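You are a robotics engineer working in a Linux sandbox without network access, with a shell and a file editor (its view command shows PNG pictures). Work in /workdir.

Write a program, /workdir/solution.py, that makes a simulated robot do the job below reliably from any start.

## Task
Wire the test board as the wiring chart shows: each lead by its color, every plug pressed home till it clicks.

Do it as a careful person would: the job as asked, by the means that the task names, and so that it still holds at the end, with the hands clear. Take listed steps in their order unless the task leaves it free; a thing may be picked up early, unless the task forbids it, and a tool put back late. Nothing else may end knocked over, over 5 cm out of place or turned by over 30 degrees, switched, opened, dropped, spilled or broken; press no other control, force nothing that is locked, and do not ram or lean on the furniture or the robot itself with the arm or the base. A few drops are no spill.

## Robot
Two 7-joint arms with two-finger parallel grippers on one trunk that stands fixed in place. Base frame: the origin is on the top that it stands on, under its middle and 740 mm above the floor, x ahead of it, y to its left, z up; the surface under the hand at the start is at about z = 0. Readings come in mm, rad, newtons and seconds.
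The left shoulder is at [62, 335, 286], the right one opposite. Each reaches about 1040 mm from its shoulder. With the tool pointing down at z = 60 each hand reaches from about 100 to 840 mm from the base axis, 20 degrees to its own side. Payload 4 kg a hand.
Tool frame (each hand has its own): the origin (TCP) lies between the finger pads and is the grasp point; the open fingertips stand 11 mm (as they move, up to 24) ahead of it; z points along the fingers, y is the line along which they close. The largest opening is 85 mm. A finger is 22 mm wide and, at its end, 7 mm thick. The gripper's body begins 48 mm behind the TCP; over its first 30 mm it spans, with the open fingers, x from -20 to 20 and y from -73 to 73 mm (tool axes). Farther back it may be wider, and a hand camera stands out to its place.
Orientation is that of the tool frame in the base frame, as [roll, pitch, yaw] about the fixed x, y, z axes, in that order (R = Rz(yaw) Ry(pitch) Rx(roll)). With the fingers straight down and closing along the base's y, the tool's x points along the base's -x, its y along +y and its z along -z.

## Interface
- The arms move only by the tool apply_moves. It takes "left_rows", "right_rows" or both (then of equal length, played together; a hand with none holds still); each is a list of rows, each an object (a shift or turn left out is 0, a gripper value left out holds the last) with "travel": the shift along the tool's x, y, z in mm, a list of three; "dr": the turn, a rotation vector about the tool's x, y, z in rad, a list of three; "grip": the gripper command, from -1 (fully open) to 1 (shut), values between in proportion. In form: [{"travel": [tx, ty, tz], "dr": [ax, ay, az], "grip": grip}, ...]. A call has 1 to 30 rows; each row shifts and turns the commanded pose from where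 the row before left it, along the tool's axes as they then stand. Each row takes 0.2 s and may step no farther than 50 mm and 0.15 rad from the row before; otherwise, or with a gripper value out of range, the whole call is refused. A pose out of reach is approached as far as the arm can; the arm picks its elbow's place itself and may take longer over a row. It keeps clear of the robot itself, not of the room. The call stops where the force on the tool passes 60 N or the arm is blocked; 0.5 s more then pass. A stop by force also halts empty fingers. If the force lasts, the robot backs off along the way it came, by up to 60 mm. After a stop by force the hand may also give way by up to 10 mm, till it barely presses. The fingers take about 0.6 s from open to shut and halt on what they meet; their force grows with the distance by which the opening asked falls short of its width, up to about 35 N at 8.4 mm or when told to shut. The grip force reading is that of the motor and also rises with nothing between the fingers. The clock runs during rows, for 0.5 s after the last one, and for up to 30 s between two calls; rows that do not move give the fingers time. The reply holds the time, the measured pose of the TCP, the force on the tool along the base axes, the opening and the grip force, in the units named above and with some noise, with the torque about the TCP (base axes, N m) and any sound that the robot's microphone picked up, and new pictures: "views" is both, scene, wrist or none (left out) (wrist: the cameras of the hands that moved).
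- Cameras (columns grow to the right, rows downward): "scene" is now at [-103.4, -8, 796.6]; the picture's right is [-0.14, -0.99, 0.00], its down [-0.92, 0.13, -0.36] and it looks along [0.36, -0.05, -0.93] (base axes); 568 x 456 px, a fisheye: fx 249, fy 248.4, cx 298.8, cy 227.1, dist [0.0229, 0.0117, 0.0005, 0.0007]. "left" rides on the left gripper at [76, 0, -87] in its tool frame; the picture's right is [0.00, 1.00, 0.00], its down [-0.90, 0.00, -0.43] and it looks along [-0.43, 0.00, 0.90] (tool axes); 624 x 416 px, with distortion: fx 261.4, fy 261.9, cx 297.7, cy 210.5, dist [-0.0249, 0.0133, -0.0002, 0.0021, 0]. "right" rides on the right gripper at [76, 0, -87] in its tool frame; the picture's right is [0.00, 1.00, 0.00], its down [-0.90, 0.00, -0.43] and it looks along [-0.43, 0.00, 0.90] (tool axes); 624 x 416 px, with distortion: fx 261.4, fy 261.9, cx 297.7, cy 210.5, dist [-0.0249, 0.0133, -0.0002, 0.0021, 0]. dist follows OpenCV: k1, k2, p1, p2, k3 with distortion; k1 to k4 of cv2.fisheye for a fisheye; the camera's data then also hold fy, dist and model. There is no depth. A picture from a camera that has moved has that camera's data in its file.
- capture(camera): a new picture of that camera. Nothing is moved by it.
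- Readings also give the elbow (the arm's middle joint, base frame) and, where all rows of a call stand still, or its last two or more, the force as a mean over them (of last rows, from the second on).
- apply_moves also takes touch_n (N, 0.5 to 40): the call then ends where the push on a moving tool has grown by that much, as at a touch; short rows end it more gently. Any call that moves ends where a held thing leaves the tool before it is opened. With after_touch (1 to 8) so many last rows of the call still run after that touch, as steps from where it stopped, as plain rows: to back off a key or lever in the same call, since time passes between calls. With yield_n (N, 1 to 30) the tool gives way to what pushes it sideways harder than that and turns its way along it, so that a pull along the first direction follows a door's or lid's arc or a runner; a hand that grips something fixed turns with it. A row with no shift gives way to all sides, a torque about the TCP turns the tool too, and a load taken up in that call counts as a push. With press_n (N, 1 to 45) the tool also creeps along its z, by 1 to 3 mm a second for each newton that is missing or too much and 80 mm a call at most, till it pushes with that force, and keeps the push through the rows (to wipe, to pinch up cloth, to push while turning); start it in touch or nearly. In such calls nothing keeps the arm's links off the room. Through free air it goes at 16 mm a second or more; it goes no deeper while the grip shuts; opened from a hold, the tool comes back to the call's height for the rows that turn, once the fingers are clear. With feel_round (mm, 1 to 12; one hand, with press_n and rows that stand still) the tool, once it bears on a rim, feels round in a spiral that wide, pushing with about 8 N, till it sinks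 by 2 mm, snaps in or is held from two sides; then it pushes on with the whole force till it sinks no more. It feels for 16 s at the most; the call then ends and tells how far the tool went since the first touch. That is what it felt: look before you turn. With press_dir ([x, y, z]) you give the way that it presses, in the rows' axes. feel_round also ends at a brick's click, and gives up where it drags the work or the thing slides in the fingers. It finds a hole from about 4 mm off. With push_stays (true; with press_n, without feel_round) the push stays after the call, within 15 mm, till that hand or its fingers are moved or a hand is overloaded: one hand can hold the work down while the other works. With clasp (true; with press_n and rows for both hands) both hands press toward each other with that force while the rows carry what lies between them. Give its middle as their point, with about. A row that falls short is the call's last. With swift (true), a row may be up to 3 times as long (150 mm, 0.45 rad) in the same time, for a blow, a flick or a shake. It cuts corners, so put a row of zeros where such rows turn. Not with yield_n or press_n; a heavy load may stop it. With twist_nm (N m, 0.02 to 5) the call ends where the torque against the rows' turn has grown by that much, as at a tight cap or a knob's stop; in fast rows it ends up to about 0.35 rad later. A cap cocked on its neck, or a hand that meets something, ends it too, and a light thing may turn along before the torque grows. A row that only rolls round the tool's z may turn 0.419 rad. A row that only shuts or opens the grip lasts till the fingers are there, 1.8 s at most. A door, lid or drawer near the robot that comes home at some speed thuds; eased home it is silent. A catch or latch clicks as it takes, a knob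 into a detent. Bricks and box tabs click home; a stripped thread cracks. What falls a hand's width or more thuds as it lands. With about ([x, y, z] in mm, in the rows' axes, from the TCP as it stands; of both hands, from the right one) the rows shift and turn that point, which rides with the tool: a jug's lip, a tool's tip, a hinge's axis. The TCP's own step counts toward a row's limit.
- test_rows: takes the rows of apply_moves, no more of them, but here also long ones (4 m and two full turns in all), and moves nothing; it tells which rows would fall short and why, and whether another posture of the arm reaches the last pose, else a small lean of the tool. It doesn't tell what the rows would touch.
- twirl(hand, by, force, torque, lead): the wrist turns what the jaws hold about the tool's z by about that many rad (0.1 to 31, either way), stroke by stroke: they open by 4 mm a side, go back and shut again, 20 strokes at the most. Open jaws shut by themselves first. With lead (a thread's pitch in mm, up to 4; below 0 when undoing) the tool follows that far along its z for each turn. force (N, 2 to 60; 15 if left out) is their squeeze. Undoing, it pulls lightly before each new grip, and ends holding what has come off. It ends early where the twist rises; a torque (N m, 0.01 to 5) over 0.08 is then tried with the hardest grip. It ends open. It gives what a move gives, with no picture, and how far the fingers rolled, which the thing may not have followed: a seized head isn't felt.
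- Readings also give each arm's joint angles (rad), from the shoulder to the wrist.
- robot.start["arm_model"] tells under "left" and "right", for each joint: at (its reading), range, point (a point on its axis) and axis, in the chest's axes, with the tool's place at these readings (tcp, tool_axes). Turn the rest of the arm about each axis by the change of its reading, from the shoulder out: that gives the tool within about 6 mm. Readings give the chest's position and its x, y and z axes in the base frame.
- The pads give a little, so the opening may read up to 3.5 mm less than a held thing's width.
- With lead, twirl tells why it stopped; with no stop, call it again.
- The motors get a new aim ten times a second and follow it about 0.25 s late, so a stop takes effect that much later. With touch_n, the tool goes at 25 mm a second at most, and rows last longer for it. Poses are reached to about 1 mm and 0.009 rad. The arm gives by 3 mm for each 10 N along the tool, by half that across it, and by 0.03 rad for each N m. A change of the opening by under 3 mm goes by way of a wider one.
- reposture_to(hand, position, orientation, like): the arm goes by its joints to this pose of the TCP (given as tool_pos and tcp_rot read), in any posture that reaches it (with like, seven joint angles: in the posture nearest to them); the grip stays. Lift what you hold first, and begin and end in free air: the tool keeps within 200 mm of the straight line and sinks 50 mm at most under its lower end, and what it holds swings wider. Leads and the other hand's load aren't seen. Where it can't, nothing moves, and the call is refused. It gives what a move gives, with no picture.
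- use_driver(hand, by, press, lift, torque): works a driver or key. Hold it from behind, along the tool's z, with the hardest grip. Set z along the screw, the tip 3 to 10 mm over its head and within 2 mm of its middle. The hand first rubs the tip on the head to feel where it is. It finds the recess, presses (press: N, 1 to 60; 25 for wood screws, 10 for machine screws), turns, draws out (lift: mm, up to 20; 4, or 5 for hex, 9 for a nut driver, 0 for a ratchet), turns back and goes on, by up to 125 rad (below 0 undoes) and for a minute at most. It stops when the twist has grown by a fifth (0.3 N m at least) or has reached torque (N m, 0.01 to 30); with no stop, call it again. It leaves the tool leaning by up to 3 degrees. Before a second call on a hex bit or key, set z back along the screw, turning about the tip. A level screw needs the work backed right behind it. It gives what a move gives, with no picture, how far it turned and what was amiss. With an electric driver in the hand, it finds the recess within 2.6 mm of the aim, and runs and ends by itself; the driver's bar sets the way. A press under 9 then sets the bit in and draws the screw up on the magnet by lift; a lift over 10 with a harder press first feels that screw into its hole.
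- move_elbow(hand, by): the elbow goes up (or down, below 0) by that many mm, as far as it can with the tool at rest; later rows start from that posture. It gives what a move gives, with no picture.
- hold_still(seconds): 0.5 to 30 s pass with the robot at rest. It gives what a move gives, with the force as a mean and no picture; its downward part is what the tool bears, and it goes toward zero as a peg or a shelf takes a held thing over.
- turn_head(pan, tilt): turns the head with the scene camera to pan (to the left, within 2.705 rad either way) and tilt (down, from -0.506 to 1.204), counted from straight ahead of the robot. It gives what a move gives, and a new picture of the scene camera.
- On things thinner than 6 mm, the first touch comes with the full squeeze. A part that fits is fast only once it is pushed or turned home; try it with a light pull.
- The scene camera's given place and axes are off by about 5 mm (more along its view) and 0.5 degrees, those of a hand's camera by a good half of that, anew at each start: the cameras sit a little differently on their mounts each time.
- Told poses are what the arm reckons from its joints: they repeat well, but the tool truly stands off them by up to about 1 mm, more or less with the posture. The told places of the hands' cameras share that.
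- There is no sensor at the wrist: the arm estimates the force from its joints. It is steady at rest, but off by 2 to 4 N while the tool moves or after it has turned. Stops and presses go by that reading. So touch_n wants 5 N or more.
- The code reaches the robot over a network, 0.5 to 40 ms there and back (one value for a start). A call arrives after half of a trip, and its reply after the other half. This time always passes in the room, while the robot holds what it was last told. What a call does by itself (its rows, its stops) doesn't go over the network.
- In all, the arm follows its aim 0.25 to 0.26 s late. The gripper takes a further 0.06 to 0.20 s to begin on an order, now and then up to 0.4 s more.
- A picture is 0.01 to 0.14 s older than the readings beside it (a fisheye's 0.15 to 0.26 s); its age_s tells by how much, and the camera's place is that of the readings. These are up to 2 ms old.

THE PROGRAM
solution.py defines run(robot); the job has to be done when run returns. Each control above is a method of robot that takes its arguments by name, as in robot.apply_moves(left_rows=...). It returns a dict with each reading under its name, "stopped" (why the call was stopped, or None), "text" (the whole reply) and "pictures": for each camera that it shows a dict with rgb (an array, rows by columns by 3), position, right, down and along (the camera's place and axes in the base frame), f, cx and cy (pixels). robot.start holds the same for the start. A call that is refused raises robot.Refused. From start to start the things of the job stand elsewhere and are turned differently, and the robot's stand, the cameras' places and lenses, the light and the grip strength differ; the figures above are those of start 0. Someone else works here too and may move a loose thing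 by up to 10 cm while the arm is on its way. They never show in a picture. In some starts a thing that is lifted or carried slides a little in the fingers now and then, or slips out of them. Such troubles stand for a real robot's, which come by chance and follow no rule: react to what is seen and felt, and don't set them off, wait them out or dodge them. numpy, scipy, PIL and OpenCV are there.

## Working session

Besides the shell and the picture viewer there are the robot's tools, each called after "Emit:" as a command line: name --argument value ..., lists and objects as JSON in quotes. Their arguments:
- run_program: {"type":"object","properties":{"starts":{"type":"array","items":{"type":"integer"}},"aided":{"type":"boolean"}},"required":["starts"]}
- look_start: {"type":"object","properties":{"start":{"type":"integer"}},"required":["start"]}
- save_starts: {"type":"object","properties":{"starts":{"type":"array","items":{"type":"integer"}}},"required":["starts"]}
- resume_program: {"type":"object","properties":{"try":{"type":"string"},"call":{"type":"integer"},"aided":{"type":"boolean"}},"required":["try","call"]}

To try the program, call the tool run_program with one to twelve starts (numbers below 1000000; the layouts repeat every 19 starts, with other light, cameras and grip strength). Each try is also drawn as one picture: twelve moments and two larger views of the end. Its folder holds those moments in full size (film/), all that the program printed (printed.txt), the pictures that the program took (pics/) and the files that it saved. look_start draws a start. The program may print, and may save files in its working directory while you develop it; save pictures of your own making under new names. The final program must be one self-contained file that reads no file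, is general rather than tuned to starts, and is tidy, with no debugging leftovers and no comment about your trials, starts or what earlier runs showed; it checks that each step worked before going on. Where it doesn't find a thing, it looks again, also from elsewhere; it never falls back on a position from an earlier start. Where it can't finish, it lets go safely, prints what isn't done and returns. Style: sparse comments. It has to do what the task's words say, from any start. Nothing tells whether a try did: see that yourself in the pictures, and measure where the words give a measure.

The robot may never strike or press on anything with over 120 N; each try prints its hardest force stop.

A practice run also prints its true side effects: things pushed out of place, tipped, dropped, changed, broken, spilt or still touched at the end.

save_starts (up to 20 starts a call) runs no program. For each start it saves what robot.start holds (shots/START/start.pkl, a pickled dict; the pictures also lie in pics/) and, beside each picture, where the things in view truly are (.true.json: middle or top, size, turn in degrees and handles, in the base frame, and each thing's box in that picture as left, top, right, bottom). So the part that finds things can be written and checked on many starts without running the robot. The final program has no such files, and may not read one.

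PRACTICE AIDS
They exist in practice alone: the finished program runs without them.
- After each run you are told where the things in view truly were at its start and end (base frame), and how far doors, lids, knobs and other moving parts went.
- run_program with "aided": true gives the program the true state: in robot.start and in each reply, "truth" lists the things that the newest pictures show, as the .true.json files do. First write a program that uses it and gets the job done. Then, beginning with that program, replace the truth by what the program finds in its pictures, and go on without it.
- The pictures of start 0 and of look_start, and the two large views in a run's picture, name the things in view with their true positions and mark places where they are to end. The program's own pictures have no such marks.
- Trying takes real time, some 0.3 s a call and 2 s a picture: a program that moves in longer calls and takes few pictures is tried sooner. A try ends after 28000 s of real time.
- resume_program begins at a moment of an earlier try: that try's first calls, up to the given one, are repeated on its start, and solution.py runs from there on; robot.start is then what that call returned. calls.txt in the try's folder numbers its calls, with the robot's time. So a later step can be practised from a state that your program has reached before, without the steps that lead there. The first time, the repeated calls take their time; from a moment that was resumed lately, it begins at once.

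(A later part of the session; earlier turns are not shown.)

View /workdir/v/b.png

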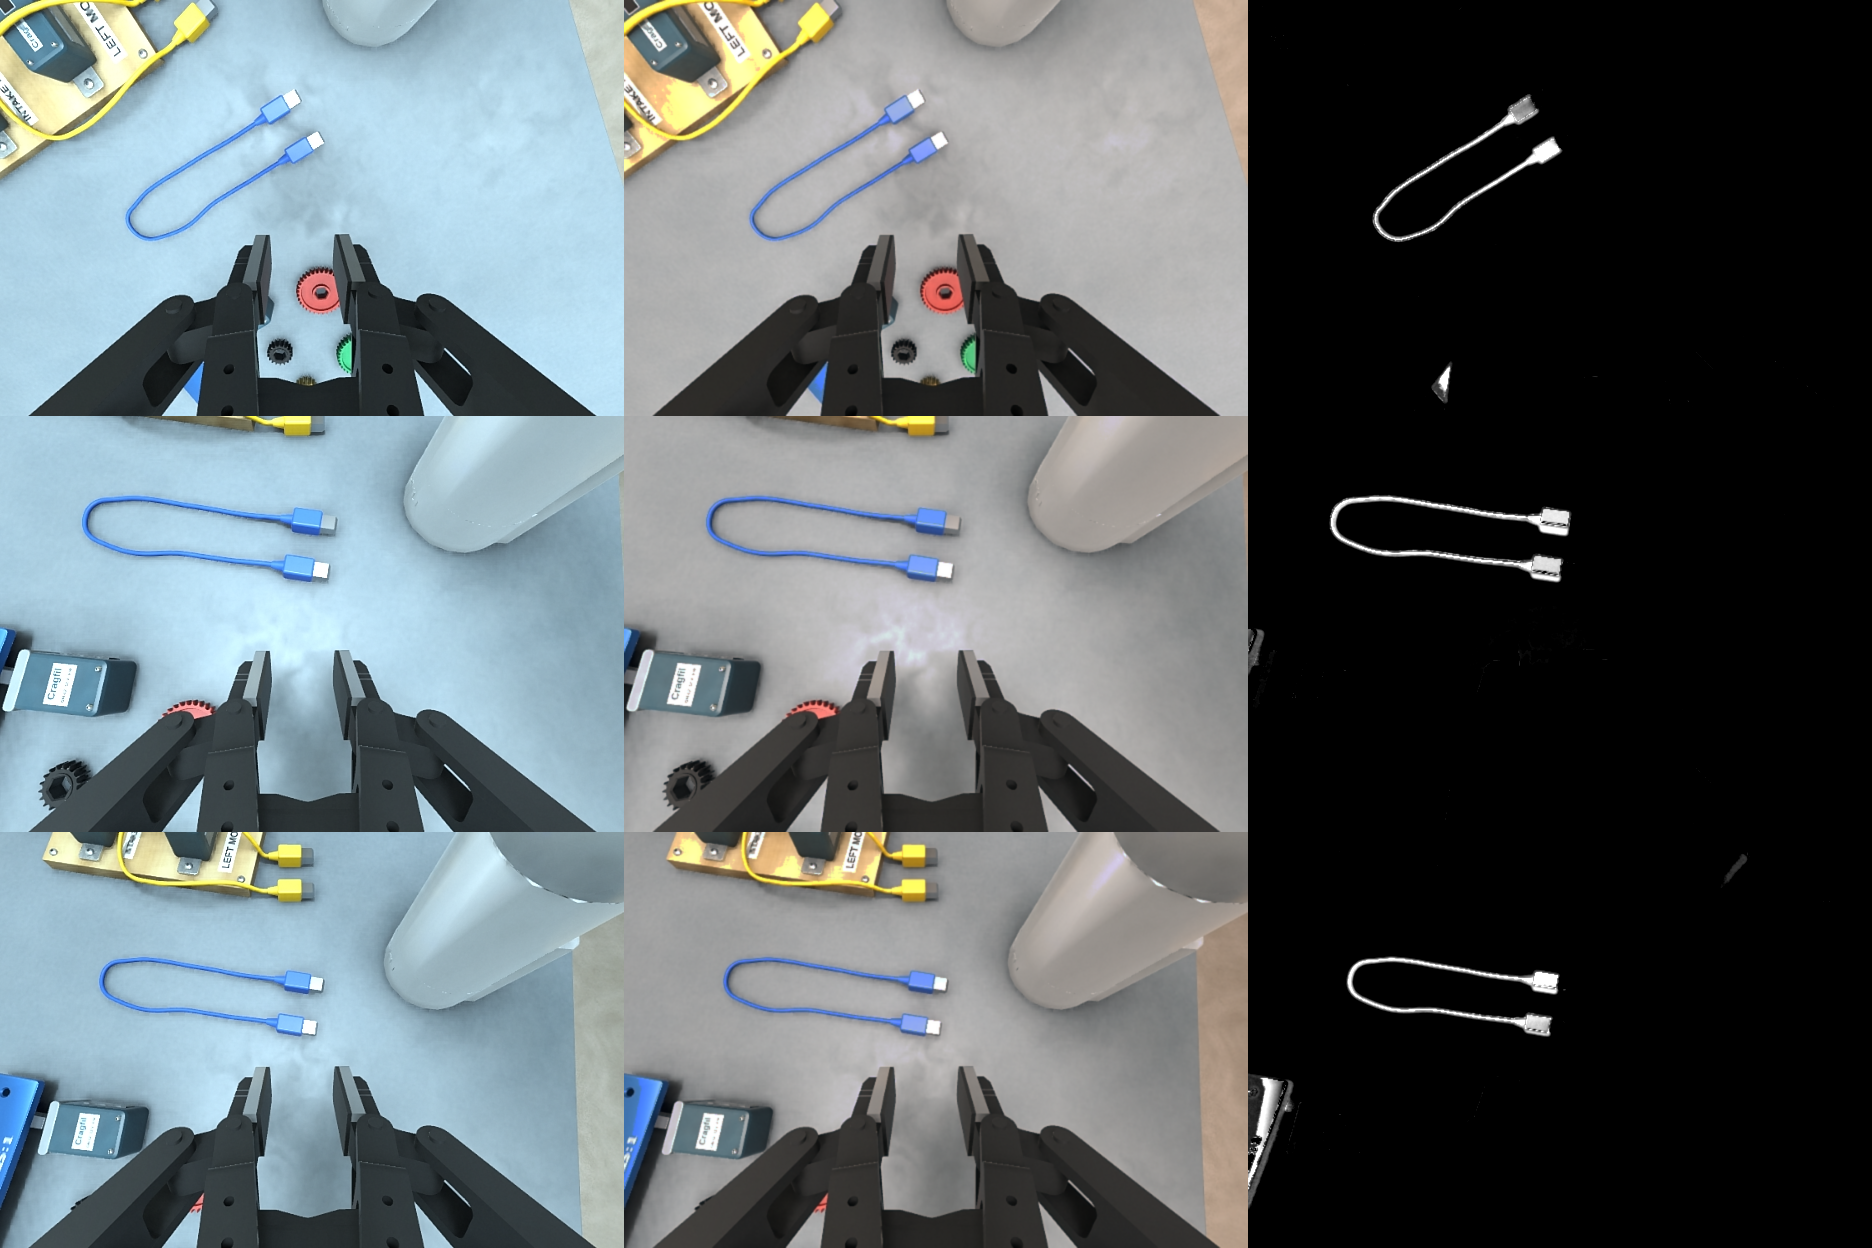

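```bash
cd /workdir && ls && wc -l src/*.py && cat build.sh && cat src/g_job.py
```

```text
ba.pkl
ba.py
base0.py
boards.pkl
build.sh
cal.pkl
collect.py
cr.py
data.py
dbg.py
e1.py
e2.py
e3.py
e4.py
e5.py
e6.py
ed.py
feas.py
hd.py
hdata.py
lg.py
model0.py
mont.py
p1.py
pics
pr.sh
pr2.sh
runs
shots
sm.sh
sol.py
solution.py
src
start0
sv.py
t1.py
t10.py
t11.py
t12.py
t13.py
t14.py
t15.py
t16.py
t17.py
t18.py
t19.py
t2.py
t20.py
t21.py
t22.py
t23.py
t24.py
t25.py
t26.py
t27.py
t28.py
t29.py
t3.py
t30.py
t4.py
t5.py
t6.py
t7.py
t8.py
t9.py
t_cal.py
t_cal2.py
t_ch.py
t_col.py
t_d.py
t_f.py
t_h.py
t_i.py
t_map.py
t_mat.py
t_ortho.py
t_plan.py
t_plug.py
t_r.py
t_shape.py
tr.py
v
vis0.py
  118 src/a_head.py
  191 src/b_kin.py
  119 src/c_cam.py
  131 src/d_board.py
  103 src/d_chart.py
  249 src/d_plug.py
  298 src/e_arm.py
  186 src/f_plan.py
  551 src/g_job.py
 1946 total
#!/bin/sh
cd /workdir; cat src/*.py > sol.py; cat sol.py $@ > solution.py


# ---------------------------------------------------------------- the job

class Job:
    def __init__(self, robot):
        self.link, self.room = Link(robot), Room()
        self.left, self.right = self.arms = [Arm(self.link, self.room, hand) for hand in SIDE]
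        self.left.other, self.right.other = self.right, self.left
        self.wiring = {}
        self.sightings = {colour: [] for colour in COLOURS}
        self.setbacks = dict.fromkeys(COLOURS, 0)
        self.streak = dict.fromkeys(COLOURS, 0)  # setbacks since a lead's last click
        self.seats = {}  # the hand's yaw and the kind of grip with which a plug went into each socket
        self.proud = set()  # sockets in which a plug stands without being home
        self.above = {colour: set() for colour in COLOURS}  # leads seen to lie on each lead
        self.misses, self.pinches = [], []  # where grasps failed, and where leads were towed from
        self.cover = lambda points: np.zeros(points.shape[:-1])

    def overviews(self):
        """Views of the whole table: first by the head, then by the hands."""
        for pan, tilt in ((0.0, 1.0), (0.4, 0.8), (-0.4, 0.8)):
            picture = self.link.call("turn_head", pan=pan, tilt=tilt)["pictures"]["scene"]
            view = View(picture, white_balance(picture))
            for rod in self.left.rods() + self.right.rods() + PILLARS:
                view.hide_rod(*rod)
            yield view
        for arm in self.arms:
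            view = arm.look_along((420, 0, 0), 580, 180 - 20 * arm.side, 10)
            arm.park()
            yield view

    def survey(self):
        room = self.room
        for arm in self.arms:
            x, y, z = arm.pose.p
            arm.slide(Pose((min(x, 400), y, max(z, 345)), arm.pose.R), gap=32)
            arm.park()
        for scene in self.overviews():
            board = find_board(scene)
            chart = board and find_chart(scene, board)
            if chart:
                break
        else:
            raise Trouble("the board and its chart aren't to be seen")
        room.board, room.chart, views = board, chart, [scene]
        for arm in self.arms[::-1]:
            s = arm.side
            arm.other.park()
            wide = [arm.look(), arm.look_along((250, 400 * s, 0), 400, 60 * s, 10),
                    arm.look_along(room.board((30, 320 * s, 0)), 400, 40 * s, 0), arm.look_along((210, 150 * s, 0), 360, 0, 10)]
            self.study_board(arm)
            room.board = arm.board.toward(self.right.board, 0.5)
            room.chart, scene.pose = (room.board @ board.inverse() @ pose for pose in (chart, scene.told))
            for view in wide:
                view.pose = view.told.nudged(arm.mount)
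            views += wide
        self.study_chart(self.left)
        map_obstacles(views, room)
        for colour in COLOURS:
            self.sight(colour, views[2:5] + views[6:])
        debug("survey", self)

    def study_board(self, arm):
        for farther in (0, 30, 60):
            shots = [(arm.look_along(self.room.board((-20, 40 * arm.side, 30)), distance + farther, yaw * arm.side, lean), arm.pose)
                     for distance, yaw, lean in ((300, 10, 10), (260, 0, -12), (250, 90, 20), (260, 170, 10))]
            arm.board, arm.mount, fitting = calibrate(*zip(*shots), arm.gap, self.room.board)
            if fitting > 40:
                arm.slide(gap=SHUT, wait=1)
                return
        raise Trouble("the board doesn't look as expected")

    def study_chart(self, arm):
        scores = []
        for count, (y, z) in enumerate(((0, 170), (-40, 70), (-70, 180), (-110, 50), (60, 130))):
            view = arm.look_along(chart_face(self.room.chart)((0, y, z)), 270, 180, 44)
            self.room.chart = fit_chart(view, self.room.chart, (12, 8, 4, 2))
            scores.append(chart_scores(view, self.room.chart))
            wiring, margin = read_chart(scores)
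            if count and margin > 0.04:
                self.wiring = wiring
                return
        raise Trouble("the chart can't be read")

    def open_sockets(self, colour):
        return [name for name in self.wiring[colour] if name not in self.room.seated]

    def anchors(self, colour):
        return [self.room.socket(name) for name in self.wiring[colour] if name in self.room.seated]

    def loose(self, colour, points):
        """Whether a loose plug of this colour can be at these points."""
        free = (self.room.distance(points) > 2) & (trunk_distance(points) > 0) & (norm(points - self.room.board.p) < 720)
        return np.all([free] + [norm(points - anchor) < LEAD_LENGTH for anchor in self.anchors(colour)], 0)

    def merit(self, score, place):
        """A plug's score, less where other things lay from the start."""
        return score - 0.2 * (self.room.clutter_distance(place[None])[0] < 6)

    def missed(self, place):
        return sum(norm(place - miss) < 20 for miss in self.misses)

    def sight(self, colour, views):
        """Notes where plugs of a colour seem to lie, the likeliest first."""
        found = [(self.merit(score, pose.p) - pose.p[2] / 150, pose.p)
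                 for view in views for score, pose in find_plugs([view], colour, lambda p: self.loose(colour, p))]
        places = []
        for _, place in sorted(found, key=lambda f: -sum(max(score, 0) ** 3 for score, p in found if norm(p - f[1]) < 25)):
            if all(norm(place - other) > 25 for other in places):
                places.append(place)
        self.sightings[colour] = places[:4]

    def arm_for(self, place):
        return self.left if place[1] > self.room.board.p[1] / 2 else self.right

    def inspect(self, colour, place):
        """Plugs near a place with their merits, and the views that show them."""
        def found(views, radius):
            plugs = find_plugs(views, colour, lambda p: self.loose(colour, p) & (norm(p - place) < radius))
            return sorted(((self.merit(score, pose.p), pose) for score, pose in plugs), key=lambda plug: -plug[0])

        arm, views = self.arm_for(place), []
        arm.other.park()
        for distance, enough in ((250, np.inf), (210, 0.7), (230, 0.5)):
            views.append(arm.look_at(place, distance, views))
            plugs = found(views, 170) if views[1:] else []
            debug("inspect", self, arm, colour, plugs)
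            if plugs and plugs[0][0] > enough and sum(view.sees(plugs[0][1].p) for view in views) > 1:
                return [plug for plug in plugs if plug[0] > max(0.5, 0.72 * plugs[0][0])][:len(self.open_sockets(colour))], views
            rough = found(views[-1:], 220)
            if rough and rough[0][0] > 0.4:
                place = rough[0][1].p if norm(rough[0][1].p - place) > 50 else place
            elif views[1:] and not (plugs and plugs[0][0] > 0.35):
                break
        return [], views

    def locate(self, colour):
        """The loose ends of a lead. A doubtful find counts only after a look everywhere else."""
        finds, searched = [], False
        while all(certainty < 0.7 for certainty, *_ in finds) and (self.sightings[colour] or not searched):
            if not self.sightings[colour]:
                searched = True
                self.search(colour)
                continue
            place = self.sightings[colour].pop(0)
            if (all(norm(place - anchor) < LEAD_LENGTH + 60 for anchor in self.anchors(colour))
                    and all(norm(place - plugs[0][1].p) > 50 for _, plugs, _ in finds)):
                with suppress(Trouble):
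                    plugs, views = self.inspect(colour, place)
                    finds += [(merit - 0.08 * min(self.missed(plug.p), 2), plugs, views) for merit, plug in plugs[:1]]
        if not finds:
            raise Lost("no loose plug of it is to be seen")
        _, plugs, views = max(finds, key=lambda find: find[0])
        self.sightings[colour] = [plug.p for _, plug in plugs]
        return [End(views, colour, plug) for _, plug in plugs]

    def search(self, colour):
        views = []
        for side, (x, y, distance) in product((1, -1), ((-170, 380, 340), (30, 340, 340), (-190, 120, 340), (-30, 90, 310), (60, 120, 310))):
            place = self.room.board((x, y * side, 0))
            if all(norm(place - anchor) < LEAD_LENGTH for anchor in self.anchors(colour)):
                with suppress(Trouble):
                    self.arm_for(place).other.park()
                    views.append(self.arm_for(place).look_at(place, distance + 20 * (self.setbacks[colour] % 3), views[-1:]))
        self.sight(colour, views)
        debug("search", self, colour, np.round(self.sightings[colour]).tolist())

    def pick(self, colour, ends):
        """Takes up a plug and gives the arm and its socket. One that no hand can take is towed into the open."""
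        place = ends[0].plug.p
        self.left.tether = self.right.tether = (self.anchors(colour) + [ends[-1].plug.p])[0]
        names, plans = sorted(self.open_sockets(colour), key=lambda name: norm(self.room.socket(name) - place)), []
        for rank, (name, arm) in enumerate(product(names, (self.arm_for(place), self.arm_for(place).other))):
            for end in ends if all(plan[0] > 6 for _, plan, *_ in plans) else ():
                if plan := plan_grasp(arm, end, name, 48 - 13 * (self.streak[colour] % 3)):
                    plan = plan[0] + 3 * self.missed(end.plug.p), *plan[1:]
                    plans.append((plan[0] + 1.5 * rank + norm(end.plug.p - self.room.socket(name)) / 40, plan, end, arm, name))
        debug("plans", self, plans)
        if all(plan[0] > 7.5 for _, plan, *_ in plans) and self.tow(ends, min([plan[0] for _, plan, *_ in plans] + [np.inf])):
            raise Trouble("its plug had to be moved to where a hand can take it")
        if not plans:
            self.streak[colour] += 1
            raise Trouble("no hand can get at its plug")
        _, (_, style, gap, postures), end, arm, name = min(plans, key=lambda plan: plan[0])
        self.cover = end.cover
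        self.misses.append(end.plug.p)
        arm.other.park()
        arm.travel(self.room.above(grasp(end.plug, colour, *style)[0], GRASP_HOVER), postures)
        arm.open(gap)
        self.close_on(arm, end, *style)
        self.misses.pop()
        self.sightings[colour] = [other.plug.p for other in ends if other is not end] + [end.plug.p]
        arm.lift(self.room.above(arm.aim, 65).p[2])
        self.check_hold(arm, 1.0)
        return arm, name

    def close_on(self, arm, end, lean, height):
        """Goes down on a plug, following it if it stirs, and grips it. One that lies on an edge is tried again with the hand rolled."""
        def aimed(roll=0):
            for share, steeper in product((1, 0.6), (0, 8, -8)):
                tool, hold = grasp(end.plug, end.colour, lean - steeper, 5.5 if roll else height, share * roll)
                if arm.leeway(tool, arm.gap) > -1.5 and len(arm.postures(tool)[0]):
                    return tool, hold
            raise Trouble("the hand has no room at the plug")

        for above in (GRASP_HOVER, 22):
            if not end.follow(arm.look(arm.reach(aimed()[0].shifted(above * Z), wait=2, views="wrist"))) and above > 22:
                raise Trouble("the plug is no longer where it was")
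            debug("hover", self, arm, end.colour, end.plug, 0)
        for _ in range(3):
            tool, hold = aimed()
            arm.lower(tool, 4)
            end.follow(arm.look())
            debug("hover", self, arm, end.colour, end.plug, 0)
            if abs((end.plug.p - tool(hold.middle)) @ end.plug.R[:, 0]) < 3:
                break
            arm.slide(arm.aim.shifted(4 * Z))
        likelier = np.copysign(22, np.sin(4 * np.arctan2(*end.plug.R[2, 1:])))
        rolls = [likelier, -likelier]
        while not self.grip(arm, tool, hold):
            debug("regrip", self, rolls, arm.gap)
            if not rolls or not 17 < arm.gap < 23:
                raise Trouble("the fingers didn't close on the plug's sides")
            arm.slide(gap=27, wait=2)
            tool, hold = aimed(rolls.pop(0))
            arm.reach(tool.shifted(6 * Z))
            arm.lower(tool, 4)

    def grip(self, arm, tool, hold, widest=17.4):
        """Closes softly, and squeezes only if no more than a plug's width is between the fingers."""
        arm.slide(gap=14.5, wait=4)
        if arm.gap < widest:
            arm.slide(gap=0, wait=2)
        if 12.5 < arm.gap < 17.2:
            arm.hold = Hold(hold.colour, arm.pose.local(tool(hold.middle)) * (1, 0, 1), hold.slant, arm.gap > 15.1)
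        return arm.hold

    def check_hold(self, arm, trust=0.4):
        arm.hold = arm.hold.measured(arm.look(), arm.pose, trust)
        debug("held", self, arm)

    def tow(self, ends, limit):
        """Moves a plug to open table, if there is a way that costs less than the limit."""
        plans = [(plan[0] + (arm is not self.arm_for(end.plug.p)), *plan[1:], arm, end)
                 for arm, end in product(self.arms, ends) if (plan := plan_tow(arm, end, self.pinches))]
        if all(plan[0] >= limit for plan in plans):
            return False
        _, tool, gap, postures, arm, end = min(plans, key=lambda plan: plan[0])
        debug("tow", self, arm.hand, round(_, 1), tool.p, gap, tool.R[:, 2], end.plug.local(tool((0, 0, 20))))
        self.cover = end.cover
        self.pinches.append(tool.p)
        arm.other.park()
        arm.travel(self.room.above(tool, GRASP_HOVER), postures)
        arm.open(gap)
        before = end.plug.p
        end.follow(arm.look(arm.reach(tool.shifted(35 * Z), wait=2, views="wrist")))
        following = tool.shifted((end.plug.p - before) * (1, 1, 0))
        tool = following if arm.leeway(following.shifted(5 * Z), gap) > 1.5 else tool
        arm.reach(tool.shifted(30 * Z))
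        arm.lower(tool.shifted(-3 * Z), 16)
        arm.slide(arm.aim.shifted((finger_reach(10) - finger_reach(gap)) * Z), gap=min(gap - 4, 12), wait=4)
        if arm.gap > (17.4 if end.crowding(tool, (gap, 18)) > 0.5 else 22):
            raise Trouble("the fingers closed on more than its lead")
        arm.slide(gap=0, wait=3)
        debug("pinched", self, arm.pose.p - tool.p, arm.reading("finger_gap"), arm.look() and "")
        if arm.gap < 0.3:
            raise Trouble("the fingers missed its cable")
        carried, axes = arm.pose.inverse() @ end.plug, arm.aim.R
        arm.lift(self.room.above(tool, 65).p[2])
        self.lay_down(arm, end.colour, carried, axes)
        return True

    def lay_down(self, arm, colour, carried, axes):
        arm.other.tether = arm.tether
        takers = [hand for hand in self.arms if all(usual_insertions(hand, name, colour) for name in self.open_sockets(colour))]
        for _, (tool, postures) in zip(range(4), resting_places(arm, carried, axes, self.cover, takers or self.arms)):
            with suppress(Trouble):
                arm.travel(self.room.above(tool, GRASP_HOVER), postures, tethered=True)
                arm.reach(tool.shifted(25 * Z))
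                break
        arm.slide(Pose((*arm.aim.p[:2], 22), arm.aim.R), step=5, touch_n=7)
        self.sightings[colour].insert(0, arm.pose(carried.p))
        debug("laid", self, arm.pose(carried.p), heading(-(arm.pose @ carried).R[:, 0]), arm.gap)
        self.let_go(arm)

    def let_go(self, arm):
        arm.hold = None
        arm.slide(gap=max(arm.gap, 23), wait=2)
        arm.rise(arm.aim.p[2] + 35)
        arm.slide(gap=32)
        aside = arm.aim.shifted(35 * unit(arm.aim.R[:, 0] * (1, 1, 0)) + 50 * Z)
        if arm.hand_clearance(aside, 32) > 10 and len(arm.postures(aside)[0]):
            arm.slide(aside, step=15)
        arm.rise(LOOP_HEIGHT)
        arm.slide(gap=SHUT if arm.pose.p[2] > 200 else None, wait=1)
        arm.busy = False

    def straighten(self, arm, name):
        hold = arm.hold
        onward, plans = insertions(arm, name, hold.straightened()), []
        for arc, back, cost in stations(arm, hold) if onward else ():
            before, after = (self.room.above(pose.shifted(back), 75) for pose in (arc[0], arc[-1]))
            options, costs = arm.postures(before, arc[0], arc[-1], after)
            if len(options):
                costs = costs + chain(arm, options, onward)
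                detour = norm(arm.pose.p - arc[0].p) + norm(arc[0].p - self.room.socket(name))
                cost += detour / 120 + (arm.effort(arm.q, options) + costs).min()
                plans.append((cost, arc, back, before, after, (options, costs)))
        if not plans:
            raise Trouble(f"the plug can't be stood upright for {name}")
        _, arc, back, before, after, postures = min(plans, key=lambda plan: plan[0])
        arm.travel(before, postures, tethered=True)
        debug("station", self, arm, arc[0])
        arm.reach(arc[0].shifted(back + 25 * Z))
        arm.reach(arc[0].shifted(back), step=5, touch_n=10)
        arm.reach(arc[0], gap=arm.gap - 3.3, wait=2)
        arm.slide(*arc[1:])
        arm.hold = hold.straightened()
        for _ in range(2):
            lag = (arm.pose(arm.hold.tip) - arc[-1](arm.hold.tip)) @ unit(back)
            debug("pivot", self, arm, lag)
            if 1.2 < lag < 9:
                arm.slide(arm.aim.shifted(-0.9 * lag * unit(back)), step=1)
        arm.slide(gap=0, wait=2)
        arm.reach(arc[-1].shifted(back), after, step=12)
        self.check_hold(arm)

    def hover(self, arm, name, hold, yaws=None):
        """Goes above a socket and gives the hand's yaw there."""
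        ways = insertions(arm, name, hold, yaws)
        if not ways:
            raise Trouble(f"the {arm.hand} hand can't get at {name}")
        yaw, *postures = min(ways, key=lambda way: chain(arm, arm.q, [way]))
        home = hold.upright_at(arm.board(SOCKETS[name]) - 2 * hold.prong[0] * Z, yaw)
        arm.travel(self.room.above(home, SOCKET_HOVER), postures, tethered=bool(arm.hold))
        return yaw

    def insert(self, arm, name, aside):
        """Tries once to press the held plug home. Coming in low from aside pushes a stray cable off the socket."""
        socket, depth = arm.board(SOCKETS[name]), 2 * arm.hold.prong[0]
        yaw, hover = self.hover(arm, name, arm.hold), arm.aim
        self.check_hold(arm)
        if abs(arm.hold.slant) < Hold.ASKEW + 6:
            shifts = [arm.board.R @ aside * sign for sign in (1, -1)]
            shift = next((s for s in shifts if arm.leeway(arm.hold.upright_at(socket + s, yaw), 16) > 2), np.zeros(3))
            arm.reach(arm.hold.upright_at(socket + shift + 16 * Z, yaw), step=20)
            self.check_hold(arm, 1.0)
            if shift.any():
                arm.slide(*(arm.hold.upright_at(socket + share * shift + 2 * Z, yaw) for share in (1, -0.3)), step=3, touch_n=8)
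            arm.reach(arm.hold.upright_at(socket + (3 if shift.any() else 7) * Z, yaw))
            self.seats[name] = yaw, arm.hold.wide
            if self.press(arm, arm.hold.upright_at(socket - depth * Z, yaw)):
                return True
            arm.rise(hover.p[2], step=8)
            self.check_hold(arm, 0.2)
        return False

    def press(self, arm, home):
        """Pushes the plug down, feeling for the socket and rocking it if need be. True once it has clicked."""
        def clicked():
            return self.link.heard("snap") > clicks

        def entered():
            return -6 < arm.pose.p[2] - home.p[2] < 2 * hold.prong[0] - 3.5 and norm((arm.pose.p - home.p)[:2]) < 9

        clicks, hold = self.link.heard("snap"), arm.hold
        push = {"press_n": 20, "press_dir": (-Z @ home.R).tolist()}
        debug("push", self, arm, home, arm.slide(home.shifted(-3 * Z), step=2.5, touch_n=7))
        if not clicked() and entered():
            debug("push", self, arm, home, arm.slide(wait=4, **push))
        if not clicked() and arm.pose.p[2] > home.p[2] - 3:
            debug("push", self, arm, home, arm.slide(wait=4, feel_round=4, **push))
        for angle in (4, -8, 12, -16, 8):
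            if not clicked() and entered():
                tip, R = arm.aim(hold.tip), arm.aim.R @ turn(Y, angle)
                debug("push", self, arm, home, arm.slide(Pose(tip - R @ hold.tip, R), step=0.5, **push))
        if clicked():
            debug("push", self, arm, home, arm.slide(wait=2, **push))
        return clicked()

    def seat(self, arm, name):
        colour, socket = arm.hold.colour, self.room.socket(name) * (1, 1, 0)
        for attempt, aside in enumerate((0 * X, 14 * X, 0 * X, 16 * Y)):
            if attempt == 2:
                arm.hold = arm.hold.swivelled(max(arm.hold.slant, 40))
            for _ in range(3):
                if arm.hold.slant > Hold.ASKEW:
                    self.straighten(arm, name)
            if self.insert(arm, name, aside):
                self.room.seated[name], self.streak[colour] = colour, 0
                self.sightings[colour] = [socket + unit(p - socket) * min(norm(p - socket), 210) for p in self.sightings[colour][:1]]
                self.let_go(arm)
                debug("seated", self, arm)
                return
        raise Trouble(f"the plug didn't click into {name}")

    def draw_out(self, name):
        """Takes up a plug that stands in its socket. The fingers go down beside it, clear of its cable."""
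        colour, socket, (yaw, wide) = self.room.seated.pop(name), self.room.socket(name), self.seats[name]
        hold, yaws = Hold(colour, np.array([-7.0, 0, 21]), Hold.STRAIGHT, wide), [yaw, yaw + 180]
        self.left.tether = self.right.tether = socket + 200 * turn(Z, yaw)[:, 0]
        try:
            arm = self.arm_for(socket)
            arm = arm if insertions(arm, name, hold, yaws) else arm.other
            arm.other.park()
            tool = hold.upright_at(arm.board(SOCKETS[name]) + (1 - 2 * hold.prong[0]) * Z, self.hover(arm, name, hold, yaws))
            shifts = np.outer((24, 16, 8), unit(tool.R[:, 0] * (1, 1, 0)))
            shift = next((shift for shift in shifts if arm.leeway(tool.shifted(shift), 24) > 1), np.zeros(3))
            arm.open(24)
            arm.reach(arm.aim.shifted(shift), tool.shifted(shift + 30 * Z))
            arm.lower(tool.shifted(shift), 5)
            arm.reach(arm.aim.shifted(-shift), step=3, touch_n=10)
            if not self.grip(arm, tool, hold, 18.2):
                raise Trouble(f"the fingers didn't close on the plug in {name}")
            arm.lift(tool.p[2] + 15, 38)
        except Trouble:
            self.room.seated[name] = colour
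            raise
        self.proud.discard(name)
        arm.lift(self.room.above(tool, SOCKET_HOVER).p[2])
        self.check_hold(arm)
        return arm

    def lay_out(self, arm, name):
        """Lifts a held lead and lets its other end down on open table near a socket."""
        spots, space = open_spots(self.room)
        merit = np.minimum(space, 150) - abs(norm(spots - self.room.socket(name)) - 240)
        for spot in spots[np.argsort(-merit)[:60:3]]:
            low = Pose(spot + 110 * Z, leaning(heading(spot - self.room.socket(name)), 0))
            postures = arm.postures(low.shifted(230 * Z), low)
            if len(postures[0]) and arm.hand_clearance(low, 16) > 15:
                arm.lift(340)
                arm.travel(low.shifted(230 * Z), postures)
                arm.reach(low, step=15)
                arm.tether, self.sightings[arm.hold.colour] = spot, [spot]
                self.check_hold(arm)
                return

    def review(self):
        """Looks which sockets hold their plugs, and holds that against the clicks and pops heard."""
        def surplus():
            return len(seated) - len(self.proud) - self.link.heard("snap") + self.link.heard("pop")

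        def looks(places, distance):
            taken = []
            for place in places:
                with suppress(Trouble):
                    taken.append(arm.look_at(place, distance, taken))
            return taken

        seated, heights = self.room.seated, {}
        arm = min(self.arms, key=lambda arm: norm(arm.pose.p - self.room.board.p))
        arm.other.park()
        views = looks(self.room.board([(0, y * arm.side, 50) for y in (80, 0, -80)]), 305)
        for colour, names in self.wiring.items() if views[1:] else ():
            for name in self.seats.keys() & names:
                score, heights[name] = standing_plug(views, colour, arm.board, name)
                debug("review", self, name, score, heights[name])
                if name in seated and score < 0.3 and len(closer := looks([self.room.socket(name) + 12 * Z] * 2, 260)) > 1:
                    score, heights[name] = max((score, heights[name]), standing_plug(closer, colour, arm.board, name))
                    debug("review", self, name + "*", *standing_plug(closer, colour, arm.board, name))
                if name in seated and score < (0.22 if surplus() > 0 or name in self.proud else 0.1):
                    del seated[name]
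                    self.proud.discard(name)
                elif name not in seated and score > 0.35:
                    seated[name] = colour
                    self.proud.update([name] if surplus() > 0 else [])
        highest = sorted(heights.keys() & seated.keys() - self.proud, key=lambda name: -heights[name])
        self.proud.update(name for name in highest[:max(surplus(), 0)] if heights[name] > 3)

    def unfinished(self, colour):
        return [name for name in self.wiring[colour] if name in self.proud or name not in self.room.seated]

    def advance(self, colour):
        """Does the next plug of a lead."""
        standing = sorted((name for name in self.wiring[colour] if name in self.room.seated), key=self.proud.__contains__)
        if standing and (standing[-1] in self.proud or self.streak[colour] > 2):
            name = standing[-1]
            self.setbacks[colour] += 1
            self.streak[colour] = 0
            arm = self.draw_out(name)
            if len(standing) == 1:
                self.lay_out(arm, name)
        else:
            ends = self.locate(colour)
            overlying = set().union(*(end.overlying() for end in ends)) - self.above[colour]
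            self.above[colour] |= overlying
            debug("over", self, colour, overlying)
            if any(self.unfinished(other) for other in overlying):
                return
            arm, name = self.pick(colour, ends)
        self.seat(arm, name)

    def recover(self, colour):
        for arm in self.arms:
            with suppress(Trouble, Lost):
                if arm.hold:
                    arm.slide(gap=0, wait=2)
                    arm.rise(self.room.above(arm.aim, 0).p[2])
                    axes = leaning(heading(-arm.aim.R[:, 0]), min(90 - arm.hold.slant, 45))
                    self.lay_down(arm, colour, arm.hold.pose, axes)
            with suppress(Trouble):
                if arm.busy:
                    self.sightings[colour].insert(0, arm.pose.p * (1, 1, 0))
                    self.let_go(arm)

    def wire(self):
        def urgency(colour):
            row = sum(SOCKETS[name][0] for name in self.wiring[colour])
            buried = any(other in pending and colour not in self.above[other] for other in self.above[colour])
            return self.setbacks[colour] // 3 + len(self.unfinished(colour)) + 2 * buried, colour != ROUND_LEAD, -row

        reviewed = False
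        for _ in range(80):
            pending = [colour for colour in self.wiring if self.unfinished(colour) and self.setbacks[colour] < 12]
            if not pending and reviewed:
                return
            doubtful = not pending
            if pending:
                colour, pops = min(pending, key=urgency), self.link.heard("pop")
                try:
                    self.advance(colour)
                except (Trouble, Lost) as trouble:
                    print(f"The {colour} lead: {trouble}.")
                    self.setbacks[colour] += 1
                    self.streak[colour] += 1
                    self.recover(colour)
                    doubtful = isinstance(trouble, Lost)
                doubtful |= self.link.heard("pop") > pops
            reviewed = doubtful
            if doubtful:
                self.review()


def run(robot):
    job = Job(robot)
    try:
        job.survey()
        job.wire()
    except Trouble as trouble:
        print(f"Stopped: {trouble}.")
    for arm in job.arms:
        with suppress(Trouble):
            arm.park()
    missing = [f"{colour} plug in {name}" for colour in job.wiring for name in job.unfinished(colour)]
    if missing or not job.wiring:
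        print("Not done:", ", ".join(missing) or "no lead is wired")
    else:
        print("All leads are wired as the chart shows.")
    debug("end", job)
```

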